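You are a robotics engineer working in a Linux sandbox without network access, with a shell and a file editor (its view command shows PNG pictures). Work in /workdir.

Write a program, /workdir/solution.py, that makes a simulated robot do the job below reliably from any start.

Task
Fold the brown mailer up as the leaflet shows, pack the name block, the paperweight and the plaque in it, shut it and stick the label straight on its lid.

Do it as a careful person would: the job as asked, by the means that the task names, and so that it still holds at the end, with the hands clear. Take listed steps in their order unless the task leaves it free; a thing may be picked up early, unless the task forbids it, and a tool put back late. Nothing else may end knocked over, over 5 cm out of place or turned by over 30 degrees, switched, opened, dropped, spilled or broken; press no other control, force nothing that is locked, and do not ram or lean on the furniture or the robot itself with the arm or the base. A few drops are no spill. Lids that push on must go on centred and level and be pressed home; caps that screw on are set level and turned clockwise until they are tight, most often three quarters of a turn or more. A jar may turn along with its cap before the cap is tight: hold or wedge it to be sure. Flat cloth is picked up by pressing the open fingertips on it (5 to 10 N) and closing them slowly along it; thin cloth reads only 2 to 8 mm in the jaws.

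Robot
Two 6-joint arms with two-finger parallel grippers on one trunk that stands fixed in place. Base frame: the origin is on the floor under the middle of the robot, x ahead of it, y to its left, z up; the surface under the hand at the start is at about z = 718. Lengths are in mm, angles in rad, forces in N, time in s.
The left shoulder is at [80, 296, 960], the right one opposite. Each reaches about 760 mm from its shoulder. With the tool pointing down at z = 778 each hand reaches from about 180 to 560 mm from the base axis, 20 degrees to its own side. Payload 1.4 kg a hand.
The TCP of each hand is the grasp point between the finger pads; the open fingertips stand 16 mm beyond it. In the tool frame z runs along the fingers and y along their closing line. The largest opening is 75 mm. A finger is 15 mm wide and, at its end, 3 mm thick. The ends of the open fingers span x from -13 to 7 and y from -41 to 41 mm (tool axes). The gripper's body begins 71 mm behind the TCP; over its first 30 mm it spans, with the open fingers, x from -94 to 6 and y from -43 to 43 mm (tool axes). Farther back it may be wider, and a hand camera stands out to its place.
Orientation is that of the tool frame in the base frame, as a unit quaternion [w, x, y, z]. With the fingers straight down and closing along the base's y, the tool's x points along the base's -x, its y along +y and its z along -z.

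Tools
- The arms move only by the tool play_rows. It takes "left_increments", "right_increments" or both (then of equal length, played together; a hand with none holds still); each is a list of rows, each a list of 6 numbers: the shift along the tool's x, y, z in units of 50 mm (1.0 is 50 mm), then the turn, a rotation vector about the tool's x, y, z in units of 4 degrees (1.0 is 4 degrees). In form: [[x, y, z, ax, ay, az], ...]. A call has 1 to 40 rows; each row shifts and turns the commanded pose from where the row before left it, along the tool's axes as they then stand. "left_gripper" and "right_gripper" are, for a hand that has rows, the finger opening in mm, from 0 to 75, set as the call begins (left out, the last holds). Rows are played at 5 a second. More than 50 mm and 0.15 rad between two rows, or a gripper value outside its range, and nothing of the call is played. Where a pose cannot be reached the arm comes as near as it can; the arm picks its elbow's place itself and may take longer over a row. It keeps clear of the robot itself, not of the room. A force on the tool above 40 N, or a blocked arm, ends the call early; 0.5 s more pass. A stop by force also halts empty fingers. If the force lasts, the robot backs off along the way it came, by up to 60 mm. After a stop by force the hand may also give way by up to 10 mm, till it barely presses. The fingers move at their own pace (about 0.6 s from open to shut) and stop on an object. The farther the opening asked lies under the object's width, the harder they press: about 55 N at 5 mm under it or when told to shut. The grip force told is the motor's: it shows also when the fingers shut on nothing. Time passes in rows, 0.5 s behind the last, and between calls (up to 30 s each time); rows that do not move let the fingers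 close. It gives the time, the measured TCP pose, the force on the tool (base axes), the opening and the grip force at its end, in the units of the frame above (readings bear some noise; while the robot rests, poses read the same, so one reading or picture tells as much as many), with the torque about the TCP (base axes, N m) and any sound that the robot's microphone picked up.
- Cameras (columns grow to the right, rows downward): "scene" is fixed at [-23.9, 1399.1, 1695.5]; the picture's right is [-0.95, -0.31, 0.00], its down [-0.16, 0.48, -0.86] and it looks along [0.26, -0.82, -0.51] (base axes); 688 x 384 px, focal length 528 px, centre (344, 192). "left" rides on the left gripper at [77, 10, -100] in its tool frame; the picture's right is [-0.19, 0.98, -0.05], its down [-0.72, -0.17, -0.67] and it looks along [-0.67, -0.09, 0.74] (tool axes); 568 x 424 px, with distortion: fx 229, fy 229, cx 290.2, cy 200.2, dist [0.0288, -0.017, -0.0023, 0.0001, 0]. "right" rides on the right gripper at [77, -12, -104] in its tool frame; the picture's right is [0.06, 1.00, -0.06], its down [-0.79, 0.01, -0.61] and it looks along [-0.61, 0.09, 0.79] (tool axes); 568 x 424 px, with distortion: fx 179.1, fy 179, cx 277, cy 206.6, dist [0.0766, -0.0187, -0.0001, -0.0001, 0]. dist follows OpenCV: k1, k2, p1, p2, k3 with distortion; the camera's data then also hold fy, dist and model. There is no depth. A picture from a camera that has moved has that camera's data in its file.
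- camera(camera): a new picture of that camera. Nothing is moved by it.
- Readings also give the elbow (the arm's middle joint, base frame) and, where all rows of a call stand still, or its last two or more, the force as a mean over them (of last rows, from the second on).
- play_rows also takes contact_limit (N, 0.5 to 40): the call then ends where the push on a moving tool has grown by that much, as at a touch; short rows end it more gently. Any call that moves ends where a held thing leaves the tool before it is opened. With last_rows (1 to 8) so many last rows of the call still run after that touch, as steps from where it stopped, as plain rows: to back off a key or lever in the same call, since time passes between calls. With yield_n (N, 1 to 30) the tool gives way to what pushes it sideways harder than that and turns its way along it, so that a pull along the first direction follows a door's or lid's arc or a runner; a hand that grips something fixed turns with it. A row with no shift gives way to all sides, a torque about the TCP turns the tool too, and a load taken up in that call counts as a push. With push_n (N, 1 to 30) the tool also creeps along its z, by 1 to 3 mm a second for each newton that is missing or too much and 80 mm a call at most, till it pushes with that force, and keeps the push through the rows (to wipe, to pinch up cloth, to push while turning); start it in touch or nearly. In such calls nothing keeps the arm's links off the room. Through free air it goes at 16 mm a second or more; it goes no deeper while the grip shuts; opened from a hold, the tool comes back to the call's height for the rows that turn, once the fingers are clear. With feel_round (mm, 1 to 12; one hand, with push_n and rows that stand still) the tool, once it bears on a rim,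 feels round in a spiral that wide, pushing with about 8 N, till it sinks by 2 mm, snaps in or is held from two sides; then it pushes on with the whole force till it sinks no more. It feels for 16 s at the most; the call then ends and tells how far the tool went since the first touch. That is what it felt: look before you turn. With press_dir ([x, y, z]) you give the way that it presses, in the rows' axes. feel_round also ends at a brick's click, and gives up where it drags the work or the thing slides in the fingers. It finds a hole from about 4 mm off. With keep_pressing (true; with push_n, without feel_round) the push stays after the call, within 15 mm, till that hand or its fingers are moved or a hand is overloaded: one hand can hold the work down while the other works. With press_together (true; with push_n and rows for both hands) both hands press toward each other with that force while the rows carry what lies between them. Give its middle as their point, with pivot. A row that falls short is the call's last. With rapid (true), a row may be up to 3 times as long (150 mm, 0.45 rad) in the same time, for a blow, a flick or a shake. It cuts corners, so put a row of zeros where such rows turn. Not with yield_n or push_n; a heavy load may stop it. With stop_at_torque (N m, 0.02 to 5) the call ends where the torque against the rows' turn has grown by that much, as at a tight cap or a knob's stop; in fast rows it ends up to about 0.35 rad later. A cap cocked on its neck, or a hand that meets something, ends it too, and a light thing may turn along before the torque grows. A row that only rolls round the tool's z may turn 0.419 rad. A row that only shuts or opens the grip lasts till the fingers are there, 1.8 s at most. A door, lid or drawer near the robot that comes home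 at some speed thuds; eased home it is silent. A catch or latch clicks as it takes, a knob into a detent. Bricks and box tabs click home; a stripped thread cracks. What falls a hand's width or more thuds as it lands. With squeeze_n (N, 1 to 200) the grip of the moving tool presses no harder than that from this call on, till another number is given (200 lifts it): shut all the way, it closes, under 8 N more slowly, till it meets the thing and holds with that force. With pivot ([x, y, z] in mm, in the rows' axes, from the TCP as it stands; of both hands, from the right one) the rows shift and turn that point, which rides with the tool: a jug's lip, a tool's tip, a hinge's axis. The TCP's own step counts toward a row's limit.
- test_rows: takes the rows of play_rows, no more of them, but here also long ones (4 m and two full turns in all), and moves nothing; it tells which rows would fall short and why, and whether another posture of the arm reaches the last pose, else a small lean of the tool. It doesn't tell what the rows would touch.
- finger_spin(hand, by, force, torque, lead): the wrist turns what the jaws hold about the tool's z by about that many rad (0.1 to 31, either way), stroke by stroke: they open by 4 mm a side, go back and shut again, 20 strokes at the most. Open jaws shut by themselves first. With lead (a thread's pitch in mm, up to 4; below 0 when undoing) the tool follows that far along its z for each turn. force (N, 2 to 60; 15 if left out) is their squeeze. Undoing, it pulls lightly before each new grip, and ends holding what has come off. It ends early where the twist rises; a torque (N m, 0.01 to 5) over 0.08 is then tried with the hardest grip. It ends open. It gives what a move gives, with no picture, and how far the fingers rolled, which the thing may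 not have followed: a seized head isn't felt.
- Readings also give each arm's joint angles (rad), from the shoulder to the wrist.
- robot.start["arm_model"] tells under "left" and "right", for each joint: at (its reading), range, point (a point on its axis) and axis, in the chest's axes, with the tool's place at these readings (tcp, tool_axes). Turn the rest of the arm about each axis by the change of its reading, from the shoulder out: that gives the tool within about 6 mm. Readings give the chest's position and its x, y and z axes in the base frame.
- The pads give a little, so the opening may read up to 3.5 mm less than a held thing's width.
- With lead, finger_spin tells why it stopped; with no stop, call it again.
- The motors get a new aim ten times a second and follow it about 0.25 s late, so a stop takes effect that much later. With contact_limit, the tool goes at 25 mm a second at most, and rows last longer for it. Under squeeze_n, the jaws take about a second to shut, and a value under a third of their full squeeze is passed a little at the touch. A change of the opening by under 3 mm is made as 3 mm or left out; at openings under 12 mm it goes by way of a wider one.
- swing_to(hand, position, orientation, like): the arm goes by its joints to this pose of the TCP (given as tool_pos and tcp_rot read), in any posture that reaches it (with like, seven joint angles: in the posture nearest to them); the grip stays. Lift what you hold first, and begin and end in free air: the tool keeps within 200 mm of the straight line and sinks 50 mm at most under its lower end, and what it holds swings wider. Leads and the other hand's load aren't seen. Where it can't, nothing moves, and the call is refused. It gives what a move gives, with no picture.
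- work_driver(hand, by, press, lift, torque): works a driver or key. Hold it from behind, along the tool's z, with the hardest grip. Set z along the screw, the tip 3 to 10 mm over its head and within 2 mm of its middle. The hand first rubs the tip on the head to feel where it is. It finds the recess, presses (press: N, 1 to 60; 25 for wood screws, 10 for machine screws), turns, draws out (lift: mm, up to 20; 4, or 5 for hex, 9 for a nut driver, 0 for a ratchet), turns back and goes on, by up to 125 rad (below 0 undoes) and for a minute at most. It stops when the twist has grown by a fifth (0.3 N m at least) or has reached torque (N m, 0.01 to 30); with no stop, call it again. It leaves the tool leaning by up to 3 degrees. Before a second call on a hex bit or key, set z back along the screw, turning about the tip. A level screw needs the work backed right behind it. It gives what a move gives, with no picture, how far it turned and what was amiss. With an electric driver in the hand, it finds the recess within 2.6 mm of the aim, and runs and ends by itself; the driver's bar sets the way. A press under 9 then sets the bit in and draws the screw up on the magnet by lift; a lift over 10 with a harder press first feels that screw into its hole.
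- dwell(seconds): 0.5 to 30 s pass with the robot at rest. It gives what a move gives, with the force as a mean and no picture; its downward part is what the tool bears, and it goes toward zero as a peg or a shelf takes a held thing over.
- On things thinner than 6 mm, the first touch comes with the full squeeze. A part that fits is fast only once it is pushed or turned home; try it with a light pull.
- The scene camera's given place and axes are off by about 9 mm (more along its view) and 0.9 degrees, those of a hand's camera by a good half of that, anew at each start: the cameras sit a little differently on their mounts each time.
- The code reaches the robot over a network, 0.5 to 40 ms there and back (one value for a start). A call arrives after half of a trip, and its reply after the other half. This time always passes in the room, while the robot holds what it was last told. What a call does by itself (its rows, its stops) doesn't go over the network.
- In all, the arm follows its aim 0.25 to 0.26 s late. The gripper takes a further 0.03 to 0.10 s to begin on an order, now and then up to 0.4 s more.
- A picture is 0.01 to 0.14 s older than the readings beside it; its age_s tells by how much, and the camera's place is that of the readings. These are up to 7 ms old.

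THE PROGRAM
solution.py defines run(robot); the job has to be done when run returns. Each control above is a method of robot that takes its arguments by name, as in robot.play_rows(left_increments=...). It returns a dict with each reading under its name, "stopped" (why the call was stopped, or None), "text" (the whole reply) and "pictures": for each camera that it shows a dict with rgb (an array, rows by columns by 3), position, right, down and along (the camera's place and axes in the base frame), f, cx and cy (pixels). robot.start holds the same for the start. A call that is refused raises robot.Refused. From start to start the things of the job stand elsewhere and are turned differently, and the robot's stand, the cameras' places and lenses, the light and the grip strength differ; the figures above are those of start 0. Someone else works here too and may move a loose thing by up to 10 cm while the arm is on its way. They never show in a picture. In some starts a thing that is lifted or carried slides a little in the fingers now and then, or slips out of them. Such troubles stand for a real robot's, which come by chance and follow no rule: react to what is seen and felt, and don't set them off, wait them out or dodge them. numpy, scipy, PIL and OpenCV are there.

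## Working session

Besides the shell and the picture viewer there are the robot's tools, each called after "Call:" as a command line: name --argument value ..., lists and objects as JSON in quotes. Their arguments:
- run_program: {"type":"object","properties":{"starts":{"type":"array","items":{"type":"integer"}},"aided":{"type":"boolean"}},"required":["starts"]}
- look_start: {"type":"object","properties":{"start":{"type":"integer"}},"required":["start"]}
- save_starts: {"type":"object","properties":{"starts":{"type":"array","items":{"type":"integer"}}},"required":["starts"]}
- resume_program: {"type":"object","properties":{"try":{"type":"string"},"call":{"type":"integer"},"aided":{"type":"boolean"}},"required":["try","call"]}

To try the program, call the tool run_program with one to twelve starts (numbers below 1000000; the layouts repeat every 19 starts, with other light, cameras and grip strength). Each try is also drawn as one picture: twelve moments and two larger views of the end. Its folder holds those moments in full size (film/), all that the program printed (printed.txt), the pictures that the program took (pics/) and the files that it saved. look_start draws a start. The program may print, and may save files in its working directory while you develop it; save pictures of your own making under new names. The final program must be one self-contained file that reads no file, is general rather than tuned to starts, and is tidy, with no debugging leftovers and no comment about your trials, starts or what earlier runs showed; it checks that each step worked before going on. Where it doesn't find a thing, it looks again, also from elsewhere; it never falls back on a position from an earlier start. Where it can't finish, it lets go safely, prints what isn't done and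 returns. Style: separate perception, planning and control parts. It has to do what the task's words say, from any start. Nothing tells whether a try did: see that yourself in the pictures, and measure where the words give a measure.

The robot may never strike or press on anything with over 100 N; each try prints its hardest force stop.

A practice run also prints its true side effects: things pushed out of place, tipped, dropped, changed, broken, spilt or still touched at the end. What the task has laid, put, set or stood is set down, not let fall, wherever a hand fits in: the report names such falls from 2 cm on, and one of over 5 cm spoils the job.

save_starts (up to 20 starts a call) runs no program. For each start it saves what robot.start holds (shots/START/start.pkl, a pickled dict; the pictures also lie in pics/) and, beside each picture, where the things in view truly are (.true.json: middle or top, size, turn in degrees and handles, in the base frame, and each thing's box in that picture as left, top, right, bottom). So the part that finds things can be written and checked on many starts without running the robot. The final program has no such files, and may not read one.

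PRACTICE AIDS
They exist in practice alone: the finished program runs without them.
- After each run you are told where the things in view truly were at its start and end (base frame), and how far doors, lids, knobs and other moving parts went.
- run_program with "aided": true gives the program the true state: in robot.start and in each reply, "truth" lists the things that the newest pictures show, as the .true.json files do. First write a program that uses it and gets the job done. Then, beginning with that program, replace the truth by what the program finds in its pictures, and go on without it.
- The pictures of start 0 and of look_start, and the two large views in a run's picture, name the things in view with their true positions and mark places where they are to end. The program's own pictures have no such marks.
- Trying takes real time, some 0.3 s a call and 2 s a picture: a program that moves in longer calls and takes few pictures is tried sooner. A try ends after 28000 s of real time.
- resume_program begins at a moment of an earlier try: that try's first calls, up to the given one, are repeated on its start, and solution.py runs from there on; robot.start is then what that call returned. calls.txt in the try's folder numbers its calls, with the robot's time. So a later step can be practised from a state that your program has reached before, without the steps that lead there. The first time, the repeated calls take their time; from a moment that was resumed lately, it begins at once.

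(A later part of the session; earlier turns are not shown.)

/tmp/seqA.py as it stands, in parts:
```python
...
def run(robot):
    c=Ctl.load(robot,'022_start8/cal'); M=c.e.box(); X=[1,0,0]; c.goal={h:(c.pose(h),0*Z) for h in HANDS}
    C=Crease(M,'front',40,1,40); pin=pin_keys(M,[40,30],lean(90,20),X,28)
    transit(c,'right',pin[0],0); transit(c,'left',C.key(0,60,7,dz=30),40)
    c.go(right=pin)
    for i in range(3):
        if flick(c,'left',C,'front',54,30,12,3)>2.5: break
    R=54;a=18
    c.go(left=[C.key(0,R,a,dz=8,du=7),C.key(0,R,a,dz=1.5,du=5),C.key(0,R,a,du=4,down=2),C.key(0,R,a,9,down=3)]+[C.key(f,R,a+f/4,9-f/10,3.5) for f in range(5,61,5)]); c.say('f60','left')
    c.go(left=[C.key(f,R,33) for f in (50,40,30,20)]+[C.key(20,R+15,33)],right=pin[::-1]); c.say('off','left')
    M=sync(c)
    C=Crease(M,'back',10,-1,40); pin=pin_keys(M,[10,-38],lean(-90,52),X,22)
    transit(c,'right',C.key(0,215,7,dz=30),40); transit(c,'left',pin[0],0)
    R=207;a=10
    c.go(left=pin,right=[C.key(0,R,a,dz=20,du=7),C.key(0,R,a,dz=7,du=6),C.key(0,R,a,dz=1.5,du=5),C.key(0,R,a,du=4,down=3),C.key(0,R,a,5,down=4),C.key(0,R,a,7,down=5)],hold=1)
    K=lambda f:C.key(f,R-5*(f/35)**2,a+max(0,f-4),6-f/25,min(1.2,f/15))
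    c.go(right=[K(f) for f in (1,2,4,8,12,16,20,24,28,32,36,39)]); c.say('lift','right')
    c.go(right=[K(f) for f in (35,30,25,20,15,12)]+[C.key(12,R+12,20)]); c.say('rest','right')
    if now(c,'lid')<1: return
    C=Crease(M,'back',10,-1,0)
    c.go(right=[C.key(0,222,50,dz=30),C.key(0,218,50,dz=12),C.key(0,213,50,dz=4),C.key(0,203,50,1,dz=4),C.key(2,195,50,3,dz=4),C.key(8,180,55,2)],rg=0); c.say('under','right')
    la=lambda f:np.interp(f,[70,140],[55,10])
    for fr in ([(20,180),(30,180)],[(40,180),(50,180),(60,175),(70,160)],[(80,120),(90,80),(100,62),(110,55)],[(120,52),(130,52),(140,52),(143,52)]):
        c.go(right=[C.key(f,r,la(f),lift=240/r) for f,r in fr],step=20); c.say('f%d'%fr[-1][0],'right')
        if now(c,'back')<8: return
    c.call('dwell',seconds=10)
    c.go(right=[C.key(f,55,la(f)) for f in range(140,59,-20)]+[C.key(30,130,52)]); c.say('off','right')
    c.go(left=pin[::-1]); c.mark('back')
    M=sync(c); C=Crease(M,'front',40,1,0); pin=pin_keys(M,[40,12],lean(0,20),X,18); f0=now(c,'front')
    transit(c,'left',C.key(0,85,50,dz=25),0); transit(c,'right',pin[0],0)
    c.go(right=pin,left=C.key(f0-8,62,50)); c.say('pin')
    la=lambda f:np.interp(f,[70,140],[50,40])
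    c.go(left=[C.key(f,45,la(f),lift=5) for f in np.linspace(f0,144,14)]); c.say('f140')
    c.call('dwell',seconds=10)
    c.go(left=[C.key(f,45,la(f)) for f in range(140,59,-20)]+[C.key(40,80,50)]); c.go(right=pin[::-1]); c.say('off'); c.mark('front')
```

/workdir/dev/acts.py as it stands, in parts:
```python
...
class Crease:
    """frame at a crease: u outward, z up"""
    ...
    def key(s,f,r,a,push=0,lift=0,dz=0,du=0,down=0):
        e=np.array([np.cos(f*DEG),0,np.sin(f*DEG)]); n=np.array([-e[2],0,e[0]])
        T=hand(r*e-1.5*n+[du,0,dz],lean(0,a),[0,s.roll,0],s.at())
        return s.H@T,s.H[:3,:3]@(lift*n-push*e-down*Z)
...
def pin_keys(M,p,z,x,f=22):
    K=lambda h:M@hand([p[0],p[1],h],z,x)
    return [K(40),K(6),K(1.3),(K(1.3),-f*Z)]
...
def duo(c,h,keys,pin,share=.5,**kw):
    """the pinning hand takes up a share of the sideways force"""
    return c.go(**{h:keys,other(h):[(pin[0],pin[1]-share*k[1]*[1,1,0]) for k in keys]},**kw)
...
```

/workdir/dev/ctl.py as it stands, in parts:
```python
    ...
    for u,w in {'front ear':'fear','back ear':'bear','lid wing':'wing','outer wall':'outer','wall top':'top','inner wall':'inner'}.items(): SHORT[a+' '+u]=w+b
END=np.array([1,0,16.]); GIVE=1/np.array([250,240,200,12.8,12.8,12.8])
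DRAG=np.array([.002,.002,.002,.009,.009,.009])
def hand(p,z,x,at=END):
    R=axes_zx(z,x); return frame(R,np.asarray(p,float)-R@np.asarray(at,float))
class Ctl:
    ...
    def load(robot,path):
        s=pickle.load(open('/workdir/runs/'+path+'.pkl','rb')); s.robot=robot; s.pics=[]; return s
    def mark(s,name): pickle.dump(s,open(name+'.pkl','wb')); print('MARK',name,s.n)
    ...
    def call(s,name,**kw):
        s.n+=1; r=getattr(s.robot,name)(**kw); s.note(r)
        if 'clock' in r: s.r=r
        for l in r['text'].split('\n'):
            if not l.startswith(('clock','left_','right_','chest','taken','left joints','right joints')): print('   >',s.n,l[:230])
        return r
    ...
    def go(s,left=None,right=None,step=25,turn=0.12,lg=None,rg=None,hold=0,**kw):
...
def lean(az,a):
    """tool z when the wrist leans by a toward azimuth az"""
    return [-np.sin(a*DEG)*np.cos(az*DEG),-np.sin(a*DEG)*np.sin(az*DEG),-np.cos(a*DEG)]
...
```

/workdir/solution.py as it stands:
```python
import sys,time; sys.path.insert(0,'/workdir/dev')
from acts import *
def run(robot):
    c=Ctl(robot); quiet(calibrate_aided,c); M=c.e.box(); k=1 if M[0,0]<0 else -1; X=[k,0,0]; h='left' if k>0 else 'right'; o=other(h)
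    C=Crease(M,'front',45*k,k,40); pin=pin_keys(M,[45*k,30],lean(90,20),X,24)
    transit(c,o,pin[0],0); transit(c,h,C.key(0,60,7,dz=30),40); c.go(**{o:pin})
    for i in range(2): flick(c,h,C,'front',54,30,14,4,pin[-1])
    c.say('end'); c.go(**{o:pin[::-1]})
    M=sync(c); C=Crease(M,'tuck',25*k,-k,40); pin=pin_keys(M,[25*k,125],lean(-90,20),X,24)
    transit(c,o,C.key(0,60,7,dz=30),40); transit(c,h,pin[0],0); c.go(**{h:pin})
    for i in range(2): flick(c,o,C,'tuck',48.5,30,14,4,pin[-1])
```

Call:
run_program --starts '[8,27,3]' --aided true

```text
start 8: the program ran to its end; ended at 56 s after 34 calls; force stops 0; side effects: prize box lid is still touched; picture: runs/040_start8/film.png
truly, at the start (base frame, mm): brown mailer middle [458.0, 58.0, 726.0], turned 168.0 degrees; name block middle [267.0, 302.0, 733.0], turned 65.0 degrees; brown mailer inside top [457.0, 54.0, 727.0], turned 168.0 degrees; paperweight middle [361.0, 422.0, 732.0], turned -68.0 degrees; plaque middle [478.0, 274.0, 732.0], turned -171.0 degrees; label middle [549.0, -261.0, 800.0], turned -78.0 degrees; brown mailer right lid wing middle [330.0, -80.0, 726.0], turned to 0.0 degrees (shut 90.0, open 0.0); brown mailer right back ear middle [335.0, 2.0, 726.0], turned to 0.0 degrees (shut 90.0, open 0.0); brown mailer lid middle [425.0, -99.0, 726.0], turned to -0.0 degrees (shut 90.0, open 0.0); brown mailer back wall middle [441.0, -21.0, 726.0], turned to -0.0 degrees (shut 90.0, open 0.0); brown mailer right front ear middle [368.0, 158.0, 726.0], turned to -0.0 degrees (shut 90.0, open 0.0); brown mailer tuck flap middle [410.0, -173.0, 726.0], turned to -0.0 degrees (shut 90.0, open 0.0); brown mailer right outer wall middle [344.0, 82.0, 726.0], turned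 to -0.0 degrees (shut 90.0, open 0.0); brown mailer right wall top middle [314.0, 88.0, 726.0], turned to 0.0 degrees (shut 90.0, open 0.0); brown mailer right inner wall middle [284.0, 94.0, 726.0], turned to 0.0 degrees (shut 90.0, open 0.0); brown mailer left lid wing middle [520.0, -119.0, 726.0], turned to 0.0 degrees (shut 90.0, open 0.0)
truly, at the end (base frame, mm): brown mailer middle [457.0, 59.0, 726.0], turned 168.0 degrees; name block middle [267.0, 302.0, 733.0], turned 65.0 degrees; brown mailer inside top [457.0, 55.0, 727.0], turned 168.0 degrees; paperweight middle [361.0, 422.0, 732.0], turned -68.0 degrees; label middle [549.0, -261.0, 800.0], turned -78.0 degrees; brown mailer tuck flap middle [409.0, -171.0, 731.0], turned to 13.1 degrees (shut 90.0, open 0.0); brown mailer lid middle [425.0, -98.0, 726.0], turned to 0.0 degrees (shut 90.0, open 0.0); brown mailer back wall middle [441.0, -20.0, 726.0], turned to -0.0 degrees (shut 90.0, open 0.0); brown mailer right lid wing middle [330.0, -79.0, 726.0], turned to 0.2 degrees (shut 90.0, open 0.0); brown mailer right back ear middle [335.0, 3.0, 726.0], turned to 0.1 degrees (shut 90.0, open 0.0); brown mailer left lid wing middle [519.0, -118.0, 726.0], turned to 0.1 degrees (shut 90.0, open 0.0); brown mailer left back ear middle [547.0, -41.0, 726.0], turned to 0.0 degrees (shut 90.0, open 0.0); brown mailer right outer wall middle [344.0, 83.0, 726.0], turned to 0.0 degrees (shut 90.0, open 0.0); brown mailer left outer wall middle [571.0, 36.0, 726.0], turned to -0.0 degrees (shut 90.0, open 0.0); brown mailer right inner wall middle [284.0, 95.0, 726.0], turned to -0.0 degrees (shut 90.0, open 0.0); brown mailer front wall middle [474.0, 138.0, 731.0], turned to 10.5 degrees (shut 90.0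, open 0.0)
truly, parts that move: brown mailer right lid wing turns from 90 (shut) to 0 (open) degrees: 0 at the start, 0 to 0.2 on the way, 0.2 at the end; brown mailer right back ear turns from 90 (shut) to 0 (open) degrees: 0 at the start, 0 to 0.1 on the way, 0.1 at the end; brown mailer lid turns from 90 (shut) to 0 (open) degrees: -0 at the start, -0 to -0 on the way, 0 at the end; brown mailer back wall turns from 90 (shut) to 0 (open) degrees: -0 at the start, -0 to -0 on the way, -0 at the end; brown mailer right front ear turns from 90 (shut) to 0 (open) degrees: -0 at the start, -0 to -0 on the way, 0 at the end; brown mailer tuck flap turns from 90 (shut) to 0 (open) degrees: -0 at the start, -0 to 35.2 on the way, 13.1 at the end; brown mailer right outer wall turns from 90 (shut) to 0 (open) degrees: -0 at the start, -0 to -0 on the way, 0 at the end; brown mailer right wall top turns from 90 (shut) to 0 (open) degrees: 0 at the start, 0 to 0 on the way, -0 at the end
front f-1 r47.9 z-2.2 [13.  1. 13.] | f30 r48.8 z23.4 [13. -3. -1.] lift 25.0 rest 6.5
front f-0 r47.9 z-1.9 [12.  2. 10.] | f32 r46.4 z23.6 [12.  0.  0.] lift 31.5 rest 10.5
24 end: l[44.4 -99.7 27.5] d[0.6 4 0.4] F[1 -0 1] g40 r[51.7 36.4 -9.1] d[-6.7 -6.4 10.4] F[-1 2 29] g0 box[-0 -0 0] 168 t0 front=10
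tuck f1 r41.9 z-0.8 [15. -4.  6.] | f31 r42.6 z20.8 [13. -1. -2.] lift 25.2 rest 6.6
tuck f1 r41.2 z-1.1 [14. -3.  7.] | f36 r40.3 z22.6 [11. -1.  1.] lift 35.2 rest 13.1

start 27: the program ran to its end; ended at 57 s after 34 calls; force stops 0; side effects: prize box lid is still touched; picture: runs/040_start27/film.png
truly, at the start (base frame, mm): brown mailer middle [458.0, 58.0, 726.0], turned 168.0 degrees; name block middle [267.0, 302.0, 733.0], turned 65.0 degrees; brown mailer inside top [457.0, 54.0, 727.0], turned 168.0 degrees; paperweight middle [361.0, 422.0, 732.0], turned -68.0 degrees; plaque middle [478.0, 274.0, 732.0], turned -171.0 degrees; label middle [549.0, -261.0, 800.0], turned -78.0 degrees; brown mailer right lid wing middle [330.0, -80.0, 726.0], turned to 0.0 degrees (shut 90.0, open 0.0); brown mailer right back ear middle [335.0, 2.0, 726.0], turned to 0.0 degrees (shut 90.0, open 0.0); brown mailer lid middle [425.0, -99.0, 726.0], turned to -0.0 degrees (shut 90.0, open 0.0); brown mailer back wall middle [441.0, -21.0, 726.0], turned to -0.0 degrees (shut 90.0, open 0.0); brown mailer tuck flap middle [410.0, -173.0, 726.0], turned to -0.0 degrees (shut 90.0, open 0.0); brown mailer right outer wall middle [344.0, 82.0, 726.0], turned to -0.0 degrees (shut 90.0, open 0.0); brown mailer right wall top middle [314.0, 88.0, 726.0], turned to 0.0 degrees (shut 90.0, open 0.0); brown mailer right inner wall middle [284.0, 94.0, 726.0], turned to 0.0 degrees (shut 90.0, open 0.0); brown mailer right front ear middle [368.0, 158.0, 726.0], turned to -0.0 degrees (shut 90.0, open 0.0); brown mailer left lid wing middle [520.0, -119.0, 726.0], turned to 0.0 degrees (shut 90.0, open 0.0)
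truly, at the end (base frame, mm): brown mailer middle [457.0, 59.0, 726.0], turned 168.0 degrees; brown mailer inside top [456.0, 55.0, 727.0], turned 168.0 degrees; paperweight middle [361.0, 422.0, 732.0], turned -68.0 degrees; label middle [549.0, -261.0, 800.0], turned -78.0 degrees; brown mailer tuck flap middle [410.0, -171.0, 732.0], turned to 14.4 degrees (shut 90.0, open 0.0); brown mailer back wall middle [441.0, -20.0, 726.0], turned to -0.0 degrees (shut 90.0, open 0.0); brown mailer lid middle [425.0, -98.0, 726.0], turned to 0.0 degrees (shut 90.0, open 0.0); brown mailer right lid wing middle [330.0, -79.0, 726.0], turned to 0.2 degrees (shut 90.0, open 0.0); brown mailer right back ear middle [335.0, 3.0, 726.0], turned to 0.1 degrees (shut 90.0, open 0.0); brown mailer left lid wing middle [519.0, -118.0, 726.0], turned to 0.1 degrees (shut 90.0, open 0.0); brown mailer left back ear middle [547.0, -41.0, 726.0], turned to 0.0 degrees (shut 90.0, open 0.0); brown mailer right outer wall middle [344.0, 83.0, 726.0], turned to 0.0 degrees (shut 90.0, open 0.0); brown mailer right wall top middle [313.0, 89.0, 726.0], turned to -0.0 degrees (shut 90.0, open 0.0); brown mailer left outer wall middle [571.0, 36.0, 726.0], turned to -0.0 degrees (shut 90.0, open 0.0); brown mailer right inner wall middle [284.0, 95.0, 726.0], turned to -0.0 degrees (shut 90.0, open 0.0); brown mailer front wall middle [474.0, 138.0, 731.0], turned to 10.7 degrees (shut 90.0, open 0.0)
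truly, parts that move: brown mailer right lid wing turns from 90 (shut) to 0 (open) degrees: 0 at the start, 0 to 0.2 on the way, 0.2 at the end; brown mailer right back ear turns from 90 (shut) to 0 (open) degrees: 0 at the start, 0 to 0.1 on the way, 0.1 at the end; brown mailer lid turns from 90 (shut) to 0 (open) degrees: -0 at the start, -0 to -0 on the way, 0 at the end; brown mailer back wall turns from 90 (shut) to 0 (open) degrees: -0 at the start, -0 to -0 on the way, -0 at the end; brown mailer tuck flap turns from 90 (shut) to 0 (open) degrees: -0 at the start, -0 to 37.3 on the way, 14.4 at the end; brown mailer right outer wall turns from 90 (shut) to 0 (open) degrees: -0 at the start, -0 to -0 on the way, 0 at the end; brown mailer right wall top turns from 90 (shut) to 0 (open) degrees: 0 at the start, 0 to 0 on the way, -0 at the end; brown mailer right inner wall turns from 90 (shut) to 0 (open) degrees: 0 at the start, 0 to 0 on the way, -0 at the end
front f-0 r47.6 z-1.7 [12. -5. 10.] | f31 r48.2 z23.6 [13. -3. -0.] lift 25.2 rest 6.7
front f-1 r47.2 z-2.3 [12.  3.  9.] | f33 r46.0 z23.8 [12. -1. -1.] lift 31.8 rest 10.7
24 end: l[46.5 -98.9 27] d[-1.5 3.3 1] F[-4 0 -2] g40 r[50.1 36.8 -8.4] d[-5.1 -6.8 9.7] F[-2 2 28] g0 box[-0 -0 0] 168 t0 front=11
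tuck f1 r41.9 z-0.9 [16. -3.  8.] | f33 r43.1 z22.3 [12. -1. -2.] lift 26.6 rest 7.6
tuck f1 r40.8 z-0.8 [15. -3.  8.] | f38 r39.8 z23.3 [10. -1.  0.] lift 37.3 rest 14.4

start 3: the program crashed; ended at 50 s after 30 calls; force stops 1, the hardest at 46 N; side effects: prize box lid is still touched; picture: runs/040_start3/film.png
truly, at the start (base frame, mm): brown mailer middle [435.0, -40.0, 731.0], turned -28.0 degrees; name block middle [375.0, 213.0, 738.0], turned 95.0 degrees; brown mailer inside top [437.0, -36.0, 732.0], turned -28.0 degrees; paperweight middle [597.0, 316.0, 737.0], turned -91.0 degrees; plaque middle [504.0, 346.0, 737.0], turned 166.0 degrees; label middle [477.0, -305.0, 805.0], turned -62.0 degrees; brown mailer left front ear middle [302.0, -60.0, 731.0], turned to -0.0 degrees (shut 90.0, open 0.0); brown mailer left outer wall middle [333.0, 14.0, 731.0], turned to -0.0 degrees (shut 90.0, open 0.0); brown mailer front wall middle [398.0, -111.0, 731.0], turned to 0.0 degrees (shut 90.0, open 0.0); brown mailer left wall top middle [305.0, 29.0, 731.0], turned to 0.0 degrees (shut 90.0, open 0.0); brown mailer left inner wall middle [278.0, 43.0, 731.0], turned to 0.0 degrees (shut 90.0, open 0.0); brown mailer left back ear middle [376.0, 81.0, 731.0], turned to 0.0 degrees (shut 90.0, open 0.0); brown mailer back wall middle [473.0, 32.0, 731.0], turned to -0.0 degrees (shut 90.0, open 0.0); brown mailer right front ear middle [494.0, -160.0, 731.0], turned to -0.0 degrees (shut 90.0, open 0.0); brown mailer left lid wing middle [424.0, 148.0, 731.0], turned to 0.0 degrees (shut 90.0, open 0.0); brown mailer right outer wall middle [538.0, -94.0, 731.0], turned to -0.0 degrees (shut 90.0, open 0.0)
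truly, at the end (base frame, mm): brown mailer middle [434.0, -41.0, 731.0], turned -28.0 degrees; name block middle [375.0, 213.0, 738.0], turned 95.0 degrees; brown mailer inside top [436.0, -37.0, 733.0], turned -28.0 degrees; paperweight middle [597.0, 316.0, 737.0], turned -91.0 degrees; plaque middle [504.0, 346.0, 737.0], turned 166.0 degrees; label middle [477.0, -305.0, 805.0], turned -62.0 degrees; brown mailer tuck flap middle [543.0, 169.0, 731.0], turned to 0.0 degrees (shut 90.0, open 0.0); brown mailer lid middle [508.0, 102.0, 731.0], turned to 0.0 degrees (shut 90.0, open 0.0); brown mailer back wall middle [472.0, 31.0, 731.0], turned to -0.0 degrees (shut 90.0, open 0.0); brown mailer left lid wing middle [423.0, 147.0, 731.0], turned to 0.3 degrees (shut 90.0, open 0.0); brown mailer left back ear middle [375.0, 80.0, 731.0], turned to 0.1 degrees (shut 90.0, open 0.0); brown mailer right lid wing middle [595.0, 57.0, 731.0], turned to 0.1 degrees (shut 90.0, open 0.0); brown mailer right back ear middle [567.0, -20.0, 731.0], turned to 0.1 degrees (shut 90.0, open 0.0); brown mailer left outer wall middle [331.0, 13.0, 731.0], turned to 0.0 degrees (shut 90.0, open 0.0); brown mailer left wall top middle [304.0, 27.0, 731.0], turned to -0.0 degrees (shut 90.0, open 0.0); brown mailer right outer wall middle [537.0, -94.0, 731.0], turned to 0.0 degrees (shut 90.0, open 0.0)
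truly, parts that move: brown mailer left front ear turns from 90 (shut) to 0 (open) degrees: -0 at the start, -0 to -0 on the way, 0 at the end; brown mailer left outer wall turns from 90 (shut) to 0 (open) degrees: -0 at the start, -0 to -0 on the way, 0 at the end; brown mailer front wall turns from 90 (shut) to 0 (open) degrees: 0 at the start, 0 to 37.5 on the way, 14.2 at the end; brown mailer left wall top turns from 90 (shut) to 0 (open) degrees: 0 at the start, 0 to 0 on the way, -0 at the end; brown mailer left inner wall turns from 90 (shut) to 0 (open) degrees: 0 at the start, 0 to 0 on the way, -0 at the end; brown mailer left back ear turns from 90 (shut) to 0 (open) degrees: 0 at the start, 0 to 0.1 on the way, 0.1 at the end; brown mailer back wall turns from 90 (shut) to 0 (open) degrees: -0 at the start, -0 to -0 on the way, -0 at the end; brown mailer right front ear turns from 90 (shut) to 0 (open) degrees: -0 at the start, -0 to -0 on the way, 0 at the end
front f1 r46.8 z-0.4 [18. -2. 10.] | f34 r48.7 z26.6 [14. -1. -0.] lift 28.2 rest 8.2
front f2 r45.8 z0.1 [16.  0.  8.] | f39 r46.2 z28.4 [13. -1.  2.] lift 37.5 rest 14.2
24 end: l[-50.3 30.3 -5.4] d[5.3 -0.3 6.7] F[2 4 30] g0 r[-43.6 -96.4 27.9] d[-1.4 0.8 0.1] F[3 4 -1] g40 box[-1 1 0] -28 t0 front=14
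   transit: out of reach left -0.0757818194697415 [-0.2, 1.46, 0.24, 1.48, 0.12, 0.29]
   UNREACHABLE left 2.2 [0.2, 1.47, 0.24, 1.48, 1.43, -0.33]
   > 29 left hand out of reach, approached as far as the arm can: row 1 (row 1: the arm can't take that pose from this posture; short by 14.0 mm and 0.017 rad)
   > 30 stops so far: 1, the hardest at 46 N
   > 30 stopped in row 5 (right hand): the force on the tool passed its limit at 46 N (the readings are from after the stop); the commanded pose is now the measured one
Traceback (most recent call last):
  File "solution.py", line 11, in run
    for i in range(2): flick(c,o,C,'tuck',48.5,30,14,4,pin[-1])
                       ~~~~~^^^^^^^^^^^^^^^^^^^^^^^^^^^^^^^^^^^
  File "/workdir/dev/acts.py", line 32, in flick
    duo(c,h,[C.key(f,R,a,pre,load*min(1,f/15)) for f in np.linspace(0,f1,9)[1:]],pin); w1=C.where(c,h); f=now(c,name)
    ~~~^^^^^^^^^^^^^^^^^^^^^^^^^^^^^^^^^^^^^^^^^^^^^^^^^^^^^^^^^^^^^^^^^^^^^^^^^^^^^^
  File "/workdir/dev/acts.py", line 26, in duo
    return c.go(**{h:keys,other(h):[(pin[0],pin[1]-share*k[1]*[1,1,0]) for k in keys]},**kw)
           ~~~~^^^^^^^^^^^^^^^^^^^^^^^^^^^^^^^^^^^^^^^^^^^^^^^^^^^^^^^^^^^^^^^^^^^^^^^^^^^^^
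  File "/workdir/dev/ctl.py", line 82, in go
    if s.fails>1: raise RuntimeError('stopped')
                  ^^^^^^^^^^^^^^^^^^^^^^^^^^^^^
RuntimeError: stopped
```

```bash
cd /workdir && sed -i 's/\[250,240,200,12.8,12.8,12.8\]/[290,280,225,13.2,13.2,13.2]/' dev/ctl.py && python - <<'E'
s=open('/tmp/seqA.py').read()
s=s.replace("lean(90,20),X,28)","lean(90,20),X,22)").replace("54,30,12,3)","54,30,14,4,pin[-1])").replace("lean(-90,52),X,22)","lean(-90,52),X,18)")
s=s.replace("C.key(0,R,a,7,down=5)],hold=1)","C.key(0,R,a,7,down=4)],hold=1)").replace("6-f/25","7-f/20").replace("c.go(right=[K(f) for f in (1,2,4,8,12,16,20,24,28,32,36,39)])","duo(c,'right',[K(f) for f in (1,2,4,8,12,16,20,24,28,32,36,39)],pin[-1])").replace("c.go(right=[K(f) for f in (35,30,25,20,15,12)]+[C.key(12,R+12,20)])","duo(c,'right',[K(f) for f in (35,30,25,20,15,12)]+[C.key(12,R+12,20)],pin[-1])")
open('solution.py','w').write(s)
E
```

```text
(no output)
```

Call:
resume_program --try "022_start8" --call 15 --aided true

```text
start 8: the program ran to its end; ended at 48 s after 13 calls; force stops 0; side effects: prize box is still touched; picture: runs/041_start8/film.png
truly, at the start (base frame, mm): brown mailer middle [458.0, 58.0, 726.0], turned 168.0 degrees; name block middle [267.0, 302.0, 733.0], turned 65.0 degrees; brown mailer inside top [457.0, 54.0, 727.0], turned 168.0 degrees; paperweight middle [361.0, 422.0, 732.0], turned -68.0 degrees; plaque middle [478.0, 274.0, 732.0], turned -171.0 degrees; label middle [549.0, -261.0, 800.0], turned -78.0 degrees; brown mailer right lid wing middle [330.0, -80.0, 726.0], turned to 0.0 degrees (shut 90.0, open 0.0); brown mailer right back ear middle [335.0, 2.0, 726.0], turned to 0.0 degrees (shut 90.0, open 0.0); brown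 mailer lid middle [425.0, -99.0, 726.0], turned to -0.0 degrees (shut 90.0, open 0.0); brown mailer back wall middle [441.0, -21.0, 726.0], turned to -0.0 degrees (shut 90.0, open 0.0); brown mailer right front ear middle [368.0, 158.0, 726.0], turned to -0.0 degrees (shut 90.0, open 0.0); brown mailer tuck flap middle [410.0, -173.0, 726.0], turned to -0.0 degrees (shut 90.0, open 0.0); brown mailer right outer wall middle [344.0, 82.0, 726.0], turned to -0.0 degrees (shut 90.0, open 0.0); brown mailer right wall top middle [314.0, 88.0, 726.0], turned to 0.0 degrees (shut 90.0, open 0.0); brown mailer right inner wall middle [284.0, 94.0, 726.0], turned to 0.0 degrees (shut 90.0, open 0.0); brown mailer left lid wing middle [520.0, -119.0, 726.0], turned to 0.0 degrees (shut 90.0, open 0.0)
truly, at the end (base frame, mm): brown mailer middle [458.0, 58.0, 726.0], turned 168.0 degrees; name block middle [267.0, 302.0, 733.0], turned 65.0 degrees; brown mailer inside top [457.0, 54.0, 727.0], turned 168.0 degrees; paperweight middle [361.0, 422.0, 732.0], turned -68.0 degrees; plaque middle [478.0, 274.0, 732.0], turned -171.0 degrees; label middle [549.0, -261.0, 800.0], turned -78.0 degrees; brown mailer front wall middle [474.0, 136.0, 734.0], turned to 17.3 degrees (shut 90.0, open 0.0); brown mailer tuck flap middle [410.0, -173.0, 728.0], turned to 1.1 degrees (shut 90.0, open 0.0); brown mailer right front ear middle [367.0, 157.0, 734.0], turned to 0.0 degrees (shut 90.0, open 0.0); brown mailer lid middle [425.0, -99.0, 726.0], turned to 0.6 degrees (shut 90.0, open 0.0); brown mailer left front ear middle [580.0, 113.0, 734.0], turned to -0.0 degrees (shut 90.0, open 0.0); brown mailer right outer wall middle [344.0, 82.0, 726.0], turned to 0.0 degrees (shut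 90.0, open 0.0); brown mailer left outer wall middle [571.0, 35.0, 726.0], turned to 0.0 degrees (shut 90.0, open 0.0); brown mailer back wall middle [441.0, -21.0, 726.0], turned to -0.0 degrees (shut 90.0, open 0.0); brown mailer right lid wing middle [330.0, -80.0, 726.0], turned to -0.1 degrees (shut 90.0, open 0.0); brown mailer right wall top middle [314.0, 88.0, 726.0], turned to -0.0 degrees (shut 90.0, open 0.0)
truly, parts that move: brown mailer right lid wing turns from 90 (shut) to 0 (open) degrees: 0 at the start, -0.1 to 0 on the way, -0.1 at the end; brown mailer right back ear turns from 90 (shut) to 0 (open) degrees: 0 at the start, 0 to 0 on the way, 0 at the end; brown mailer lid turns from 90 (shut) to 0 (open) degrees: -0 at the start, -0 to 0.6 on the way, 0.6 at the end; brown mailer back wall turns from 90 (shut) to 0 (open) degrees: -0 at the start, -0 to 0.2 on the way, -0 at the end; brown mailer right front ear turns from 90 (shut) to 0 (open) degrees: -0 at the start, -0 to -0 on the way, 0 at the end; brown mailer tuck flap turns from 90 (shut) to 0 (open) degrees: -0 at the start, -0 to 1.1 on the way, 1.1 at the end; brown mailer right outer wall turns from 90 (shut) to 0 (open) degrees: -0 at the start, -0 to -0 on the way, 0 at the end; brown mailer right wall top turns from 90 (shut) to 0 (open) degrees: 0 at the start, 0 to 0 on the way, -0 at the end
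front f0 r48.3 z-1.5 [13.  3. 12.] | f30 r49.3 z23.4 [13. -4. -1.] lift 24.7 rest 6.1
22 f60: l[39.9 -65.9 54.1] d[0.1 0.9 2.8] F[-5 -4 -4] g40 box[-0 -0 0] 168 t0 front=53
23 off: l[39.7 -102.7 35.7] d[0.3 0.6 -2.7] F[-1 0 1] g40 box[-0 -0 0] 168 t0 front=17
27 lift: r[10 191.4 141.2] d[0 5 -1.9] F[-0 0 -1] g40 box[-0 -0 0] 168 t0 front=17 tuck=1
28 rest: r[8.8 247 52.2] d[1.2 2.2 -1.3] F[-3 -1 -2] g40 box[-0 -0 0] 168 t0 front=17 tuck=1
```

```bash
cd /workdir && python - <<'E'
s=open('solution.py').read()
s=s.replace("R=207;a=10","R=207;a=20").replace("a+max(0,f-4),7-f/20","a,7-f/30").replace("duo(c,'right',[K(f) for f in (1,2,4,8,12,16,20,24,28,32,36,39)],pin[-1])","""c.mark('edge')
    for fs in [(1,2,4,8,12,16,20),(24,),(28,),(32,)]: duo(c,'right',[K(f) for f in fs],pin[-1]); c.say('lift','right')
    duo(c,'right',[K(36)],pin[-1])""")
open('solution.py','w').write(s)
E
```

```text
(no output)
```

Call:
resume_program --try "022_start8" --call 15 --aided true

```text
start 8: the program ran to its end; ended at 107 s after 32 calls; force stops 0; side effects: none; picture: runs/042_start8/film.png
truly, at the start (base frame, mm): brown mailer middle [458.0, 58.0, 726.0], turned 168.0 degrees; name block middle [267.0, 302.0, 733.0], turned 65.0 degrees; brown mailer inside top [457.0, 54.0, 727.0], turned 168.0 degrees; paperweight middle [361.0, 422.0, 732.0], turned -68.0 degrees; plaque middle [478.0, 274.0, 732.0], turned -171.0 degrees; label middle [549.0, -261.0, 800.0], turned -78.0 degrees; brown mailer right lid wing middle [330.0, -80.0, 726.0], turned to 0.0 degrees (shut 90.0, open 0.0); brown mailer right back ear middle [335.0, 2.0, 726.0], turned to 0.0 degrees (shut 90.0, open 0.0); brown mailer lid middle [425.0, -99.0, 726.0], turned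 to -0.0 degrees (shut 90.0, open 0.0); brown mailer back wall middle [441.0, -21.0, 726.0], turned to -0.0 degrees (shut 90.0, open 0.0); brown mailer right front ear middle [368.0, 158.0, 726.0], turned to -0.0 degrees (shut 90.0, open 0.0); brown mailer tuck flap middle [410.0, -173.0, 726.0], turned to -0.0 degrees (shut 90.0, open 0.0); brown mailer right outer wall middle [344.0, 82.0, 726.0], turned to -0.0 degrees (shut 90.0, open 0.0); brown mailer right wall top middle [314.0, 88.0, 726.0], turned to 0.0 degrees (shut 90.0, open 0.0); brown mailer right inner wall middle [284.0, 94.0, 726.0], turned to 0.0 degrees (shut 90.0, open 0.0); brown mailer left lid wing middle [520.0, -119.0, 726.0], turned to 0.0 degrees (shut 90.0, open 0.0)
truly, at the end (base frame, mm): brown mailer middle [457.0, 58.0, 726.0], turned 168.0 degrees; name block middle [267.0, 302.0, 733.0], turned 65.0 degrees; brown mailer inside top [457.0, 54.0, 727.0], turned 168.0 degrees; plaque middle [478.0, 274.0, 732.0], turned -171.0 degrees; label middle [549.0, -261.0, 800.0], turned -78.0 degrees; brown mailer back wall middle [446.0, 1.0, 753.0], turned to 79.3 degrees (shut 90.0, open 0.0); brown mailer right back ear middle [340.0, 22.0, 751.0], turned to -0.9 degrees (shut 90.0, open 0.0); brown mailer lid middle [445.0, 0.0, 832.0], turned to 15.1 degrees (shut 90.0, open 0.0); brown mailer front wall middle [469.0, 114.0, 753.0], turned to 83.3 degrees (shut 90.0, open 0.0); brown mailer right outer wall middle [344.0, 82.0, 726.0], turned to 0.0 degrees (shut 90.0, open 0.0); brown mailer right lid wing middle [350.0, 19.0, 832.0], turned to 0.0 degrees (shut 90.0, open 0.0); brown mailer right front ear middle [363.0, 136.0, 752.0], turned to -0.6 degrees (shut 90.0, open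 0.0); brown mailer right wall top middle [314.0, 88.0, 726.0], turned to -0.0 degrees (shut 90.0, open 0.0); brown mailer right inner wall middle [284.0, 94.0, 726.0], turned to -0.0 degrees (shut 90.0, open 0.0); brown mailer tuck flap middle [446.0, 5.0, 907.0], turned to -0.4 degrees (shut 90.0, open 0.0); brown mailer left lid wing middle [540.0, -20.0, 832.0], turned to -0.0 degrees (shut 90.0, open 0.0)
truly, parts that move: brown mailer right lid wing turns from 90 (shut) to 0 (open) degrees: 0 at the start, 0 to 0 on the way, 0 at the end; brown mailer right back ear turns from 90 (shut) to 0 (open) degrees: 0 at the start, -9.3 to 0 on the way, -0.9 at the end; brown mailer lid turns from 90 (shut) to 0 (open) degrees: -0 at the start, -0 to 27.9 on the way, 15.1 at the end; brown mailer back wall turns from 90 (shut) to 0 (open) degrees: -0 at the start, -0 to 139.1 on the way, 79.3 at the end; brown mailer right front ear turns from 90 (shut) to 0 (open) degrees: -0 at the start, -11.9 to -0 on the way, -0.6 at the end; brown mailer tuck flap turns from 90 (shut) to 0 (open) degrees: -0 at the start, -0.4 to 5.4 on the way, -0.4 at the end; brown mailer right outer wall turns from 90 (shut) to 0 (open) degrees: -0 at the start, -0 to 0.2 on the way, 0 at the end; brown mailer right wall top turns from 90 (shut) to 0 (open) degrees: 0 at the start, 0 to 0 on the way, -0 at the end
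front f-0 r48.7 z-1.5 [12. -4. 14.] | f31 r49.5 z24.4 [12. -1. -2.] lift 25.5 rest 6.4
22 f60: l[40 -66.6 52.8] d[0 1.6 4.1] F[0 -4 -3] g40 box[-0 -0 0] 168 t0 front=52
23 off: l[39.5 -102.7 35.8] d[0.5 0.6 -2.7] F[2 1 1] g40 box[-0 -0 0] 168 t0 front=17
MARK edge 26
27 lift: r[8.4 225.1 77.2] d[1.6 3.1 -1.6] F[-2 5 -0] g40 box[-0 -0 0] 168 t0 front=17 tuck=4 lid=12 back=10
28 lift: r[8.3 220.4 88.2] d[1.7 1.9 0.5] F[0 6 -1] g40 box[-0 -0 0] 168 t0 front=17 tuck=5 lid=14 back=12
29 lift: r[8.1 213.1 101.6] d[1.9 2.3 -0.4] F[2 5 -0] g40 box[-0 -0 0] 168 t0 front=17 tuck=5 lid=17 back=14
30 lift: r[8 205.4 112.5] d[2 2.1 0.5] F[-0 4 1] g40 box[-0 -0 0] 168 t0 front=17 tuck=5 lid=22 back=14
31 lift: r[7.7 196.2 123.4] d[2.3 2.5 0.8] F[-0 5 -0] g40 box[-0 -0 0] 168 t0 front=17 tuck=5 lid=28 back=14
32 rest: r[14.7 250.1 49.7] d[-4.7 -0.8 1.2] F[-3 -2 -2] g40 box[-0 -0 0] 168 t0 front=17 tuck=1 lid=9
33 under: r[8.2 234.2 20.6] d[1.8 -0.8 0.9] F[-3 2 -2] g0 box[-0 -0 0] 168 t0 tuck=1 front=17 lid=13 back=2
34 f30: r[10.6 211.3 85.6] d[-0.6 0.3 1] F[-3 1 -3] g0 box[-0 -0 0] 168 t1 tuck=3 front=17 lid=23 back=13
35 f70: r[9.7 109.6 148.2] d[0.3 1.5 -0.4] F[5 3 1] g0 box[1 0 0] 168 t0 tuck=2 front=17 lid=28 back=51
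36 f110: r[8 23.8 60.1] d[2 14.5 -9.1] F[3 4 4] g0 box[1 0 0] 168 t0 front=17 lid=24 back=112 tuck=1
37 f143: r[7.7 3.5 40.3] d[2.3 11.9 -8.3] F[2 5 11] g0 box[1 0 0] 168 t0 front=17 lid=12 back=138 bearR=-7 bearL=-7
39 off: r[10.7 166.8 60.9] d[-0.7 1.5 0.8] F[-4 -1 -4] g0 box[1 0 0] 168 t0 front=17 back=83 lid=15
MARK back 40
43 pin: l[41.8 -114.6 3.4] d[-1.8 -2 2.8] F[-1 -1 -2] g0 r[42.9 13.9 -1.6] d[-2.9 -1.9 2.9] F[-0 0 25] g0 box[-0 -0 0] 168 t0 front=17 back=79 lid=15
   HANDS near 9 13 14
44 f140: l[40 -23.4 25.3] d[-0 3.5 0.7] F[-4 -8 8] g0 r[42.9 14.1 -1.7] d[-2.9 -2.1 3] F[1 -0 25] g0 box[-0 -0 0] 168 t0 front=139 back=79 fearR=-8 lid=15 fearL=-8
47 off: l[39.6 -117.4 48.9] d[0.4 0.1 -0.5] F[5 2 1] g0 r[40.5 11 38.3] d[-0.5 1 1.7] F[0 1 -3] g0 box[-0 -0 0] 168 t0 back=79 lid=15 front=83
MARK front 47
```

```bash
cd /workdir && cp solution.py /tmp/seqA.py && python - <<'E'
s=open('solution.py').read()
a=s.index("    c=Ctl.load"); b=s.index("    K=lambda f")
s=s[:a]+"""    c=Ctl.load(robot,'042_start8/edge'); M=c.e.box(); X=[1,0,0]
    C=Crease(M,'back',10,-1,40); pin=pin_keys(M,[10,-38],lean(-90,52),X,18); R=207;a=20
"""+s[b:]
s=s.replace("for fs in [(1,2,4,8,12,16,20),(24,),(28,),(32,)]","for fs in [(1,2,4,8,12,16,20,24,28,31)]").replace("    duo(c,'right',[K(36)],pin[-1]); c.say('lift','right')\n","").replace("(35,30,25,20,15,12)","(25,20,15,12)")
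s=s.replace("[70,140],[55,10]","[70,140],[55,28]")
s=s.replace("""    c.call('dwell',seconds=10)
    c.go(right=[C.key(f,55""","""    c.go(left=pin[2:0:-1])
    for y,z in [(-38,40),(-50,90),(-55,120),(-40,150),(-20,170)]:
        c.go(left=M@hand([10,y,z],lean(-90,60),X)); c.say('unbend')
    c.call('dwell',seconds=4)
    c.go(left=M@hand([10,-120,120],lean(-90,60),X)); c.say('unbent')
    c.go(right=[C.key(f,55""").replace("c.go(left=pin[::-1]); c.mark('back')","c.mark('back')").replace("pin_keys(M,[40,12],lean(0,20),X,18)","pin_keys(M,[40,18],lean(0,20),X,14)")
open('solution.py','w').write(s)
E
```

```text
(no output)
```

Call:
resume_program --try "042_start8" --call 26 --aided true

```text
start 8: the program ran to its end; ended at 104 s after 23 calls; force stops 0; side effects: none; picture: runs/043_start8/film.png
truly, at the start (base frame, mm): brown mailer middle [458.0, 58.0, 726.0], turned 168.0 degrees; name block middle [267.0, 302.0, 733.0], turned 65.0 degrees; brown mailer inside top [457.0, 54.0, 727.0], turned 168.0 degrees; paperweight middle [361.0, 422.0, 732.0], turned -68.0 degrees; plaque middle [478.0, 274.0, 732.0], turned -171.0 degrees; label middle [549.0, -261.0, 800.0], turned -78.0 degrees; brown mailer right lid wing middle [330.0, -80.0, 726.0], turned to 0.0 degrees (shut 90.0, open 0.0); brown mailer right back ear middle [335.0, 2.0, 726.0], turned to 0.0 degrees (shut 90.0, open 0.0); brown mailer lid middle [425.0, -99.0, 726.0], turned to -0.0 degrees (shut 90.0, open 0.0); brown mailer back wall middle [441.0, -21.0, 726.0], turned to -0.0 degrees (shut 90.0, open 0.0); brown mailer right front ear middle [368.0, 158.0, 726.0], turned to -0.0 degrees (shut 90.0, open 0.0); brown mailer tuck flap middle [410.0, -173.0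, 726.0], turned to -0.0 degrees (shut 90.0, open 0.0); brown mailer right outer wall middle [344.0, 82.0, 726.0], turned to -0.0 degrees (shut 90.0, open 0.0); brown mailer right wall top middle [314.0, 88.0, 726.0], turned to 0.0 degrees (shut 90.0, open 0.0); brown mailer right inner wall middle [284.0, 94.0, 726.0], turned to 0.0 degrees (shut 90.0, open 0.0); brown mailer left lid wing middle [520.0, -119.0, 726.0], turned to 0.0 degrees (shut 90.0, open 0.0)
truly, at the end (base frame, mm): brown mailer middle [462.0, 81.0, 726.0], turned 169.0 degrees; name block middle [267.0, 302.0, 733.0], turned 65.0 degrees; brown mailer inside top [461.0, 77.0, 727.0], turned 169.0 degrees; plaque middle [478.0, 274.0, 732.0], turned -171.0 degrees; label middle [549.0, -261.0, 800.0], turned -78.0 degrees; brown mailer back wall middle [450.0, 22.0, 753.0], turned to 76.7 degrees (shut 90.0, open 0.0); brown mailer right back ear middle [344.0, 43.0, 751.0], turned to -1.2 degrees (shut 90.0, open 0.0); brown mailer front wall middle [473.0, 136.0, 753.0], turned to 83.9 degrees (shut 90.0, open 0.0); brown mailer right outer wall middle [348.0, 104.0, 726.0], turned to 0.0 degrees (shut 90.0, open 0.0); brown mailer lid middle [444.0, -8.0, 825.0], turned to -14.7 degrees (shut 90.0, open 0.0); brown mailer right lid wing middle [348.0, 11.0, 826.0], turned to -0.0 degrees (shut 90.0, open 0.0); brown mailer right front ear middle [367.0, 158.0, 752.0], turned to -0.6 degrees (shut 90.0, open 0.0); brown mailer right wall top middle [318.0, 110.0, 726.0], turned to 0.0 degrees (shut 90.0, open 0.0); brown mailer right inner wall middle [288.0, 116.0, 726.0], turned to 0.0 degrees (shut 90.0, open 0.0); brown mailer left back ear middle [556.0, 1.0, 751.0], turned to -1.2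 degrees (shut 90.0, open 0.0); brown mailer tuck flap middle [437.0, -43.0, 892.0], turned to -1.4 degrees (shut 90.0, open 0.0)
truly, parts that move: brown mailer right lid wing turns from 90 (shut) to 0 (open) degrees: 0 at the start, 0 to 0 on the way, -0 at the end; brown mailer right back ear turns from 90 (shut) to 0 (open) degrees: 0 at the start, -3.2 to 0 on the way, -1.2 at the end; brown mailer lid turns from 90 (shut) to 0 (open) degrees: -0 at the start, -33.2 to 21.2 on the way, -14.7 at the end; brown mailer back wall turns from 90 (shut) to 0 (open) degrees: -0 at the start, -0 to 136.5 on the way, 76.7 at the end; brown mailer right front ear turns from 90 (shut) to 0 (open) degrees: -0 at the start, -14.1 to -0 on the way, -0.6 at the end; brown mailer tuck flap turns from 90 (shut) to 0 (open) degrees: -0 at the start, -2 to 5.3 on the way, -1.4 at the end; brown mailer right outer wall turns from 90 (shut) to 0 (open) degrees: -0 at the start, -0 to 0.1 on the way, 0 at the end; brown mailer right wall top turns from 90 (shut) to 0 (open) degrees: 0 at the start, 0 to 0 on the way, 0 at the end
MARK edge 26
27 lift: r[7.9 207.3 111.1] d[2.1 2.3 -0.9] F[-0 3 -0] g40 box[-0 -0 0] 168 t0 front=17 tuck=5 lid=21 back=14
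28 rest: r[13.3 248.5 52.4] d[-3.3 0.7 -1.5] F[-4 -1 -2] g40 box[-0 -0 0] 168 t0 front=17 lid=3
29 under: r[10 245.6 6.5] d[-0 -12.2 15] F[3 14 2] g0 box[1 -8 0] 169 t0 front=17 lid=5
30 f30: r[9.7 213.3 82.6] d[0.3 -1.7 4.1] F[2 2 -2] g0 box[1 -8 0] 169 t0 tuck=3 front=17 lid=18 back=14
31 f70: r[9.6 110.6 147.2] d[0.4 0.4 0.5] F[4 4 0] g0 box[1 -8 0] 169 t0 tuck=2 front=17 lid=21 back=52
32 f110: r[9.8 36 53.6] d[0.2 2 -3] F[3 6 1] g0 box[1 -8 0] 169 t0 front=17 back=99 lid=11
33 f143: r[9.5 6.5 36.8] d[0.5 8.6 -5.5] F[3 4 5] g0 box[1 -8 0] 169 t0 front=17 back=136 lid=11 tuck=1 bearR=-2 bearL=-2
35 unbend: l[12.1 -39.8 41.3] d[-2.1 1.8 -1.3] F[3 1 1] g0 r[9.7 6.6 36.3] d[0.3 8.4 -5] F[4 4 6] g0 box[1 -8 0] 169 t0 lid=3 back=136 front=17 bearR=-3 bearL=-3
36 unbend: l[11.4 -50.4 89] d[-1.4 0.4 1] F[2 1 -1] g0 r[9.7 6.6 36.3] d[0.3 8.4 -5] F[2 4 5] g0 box[1 -8 0] 169 t0 back=136 lid=-2 tuck=-2 front=17 bearR=-3 bearL=-3
37 unbend: l[10.5 -57.8 118.6] d[-0.5 2.8 1.4] F[-0 -1 -3] g0 r[9.7 6.6 36.4] d[0.3 8.4 -5.1] F[2 5 6] g0 box[1 -9 0] 169 t0 tuck=-1 back=136 lid=-9 bearR=-3 front=17 bearL=-3
38 unbend: l[11.8 -41.8 146.3] d[-1.8 1.8 3.7] F[-5 -4 -2] g0 r[9.7 6.6 36.5] d[0.3 8.4 -5.2] F[2 4 8] g0 box[1 -9 0] 169 t0 tuck=-1 back=136 lid=-22 bearR=-3 front=17 bearL=-3
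39 unbend: l[9.5 -22.6 165.8] d[0.5 2.6 4.2] F[-4 -3 -1] g0 r[9.7 6.7 36.6] d[0.3 8.3 -5.3] F[1 4 8] g0 box[1 -9 0] 169 t0 tuck=-2 back=136 lid=-33 bearR=-3 front=17 bearL=-3
41 unbent: l[4.8 -124.7 117.5] d[5.2 4.7 2.5] F[7 4 0] g0 r[9.3 7.8 35.2] d[0.7 7.3 -3.9] F[2 3 5] g0 box[1 -9 0] 169 t0 back=136 lid=-15 tuck=-1 bearR=-3 front=17 bearL=-3
42 off: r[11.7 169.1 59.5] d[-1.7 -0.7 2.2] F[-2 -0 -2] g0 box[1 -23 0] 169 t0 lid=-15 front=17 tuck=-1 back=77 bearR=-1 bearL=-1
MARK back 42
45 pin: l[37.1 -117 6.6] d[2.9 0.4 -0.3] F[-3 -2 -1] g0 r[40.8 18.1 0.5] d[-0.8 -0.1 0.8] F[2 2 20] g0 box[-0 -0 0] 169 t0 back=77 front=17 bearR=-1 lid=-15
46 f140: l[40.8 -20.8 26.8] d[-0.8 0.9 -0.7] F[-2 -8 9] g0 r[40.6 18.5 0.3] d[-0.6 -0.5 1] F[1 1 20] g0 box[-0 -0 0] 169 t0 front=140 back=77 fearR=-8 bearR=-1 lid=-15 fearL=-8
49 off: l[40.6 -118.1 46.5] d[-0.6 0.7 1.9] F[-3 -1 -1] g0 r[38.1 19.2 37.5] d[1.9 -1.2 2.5] F[0 -0 -2] g0 box[-0 -0 0] 169 t0 back=77 bearR=-1 front=84 lid=-15 bearL=-1
MARK front 49
```

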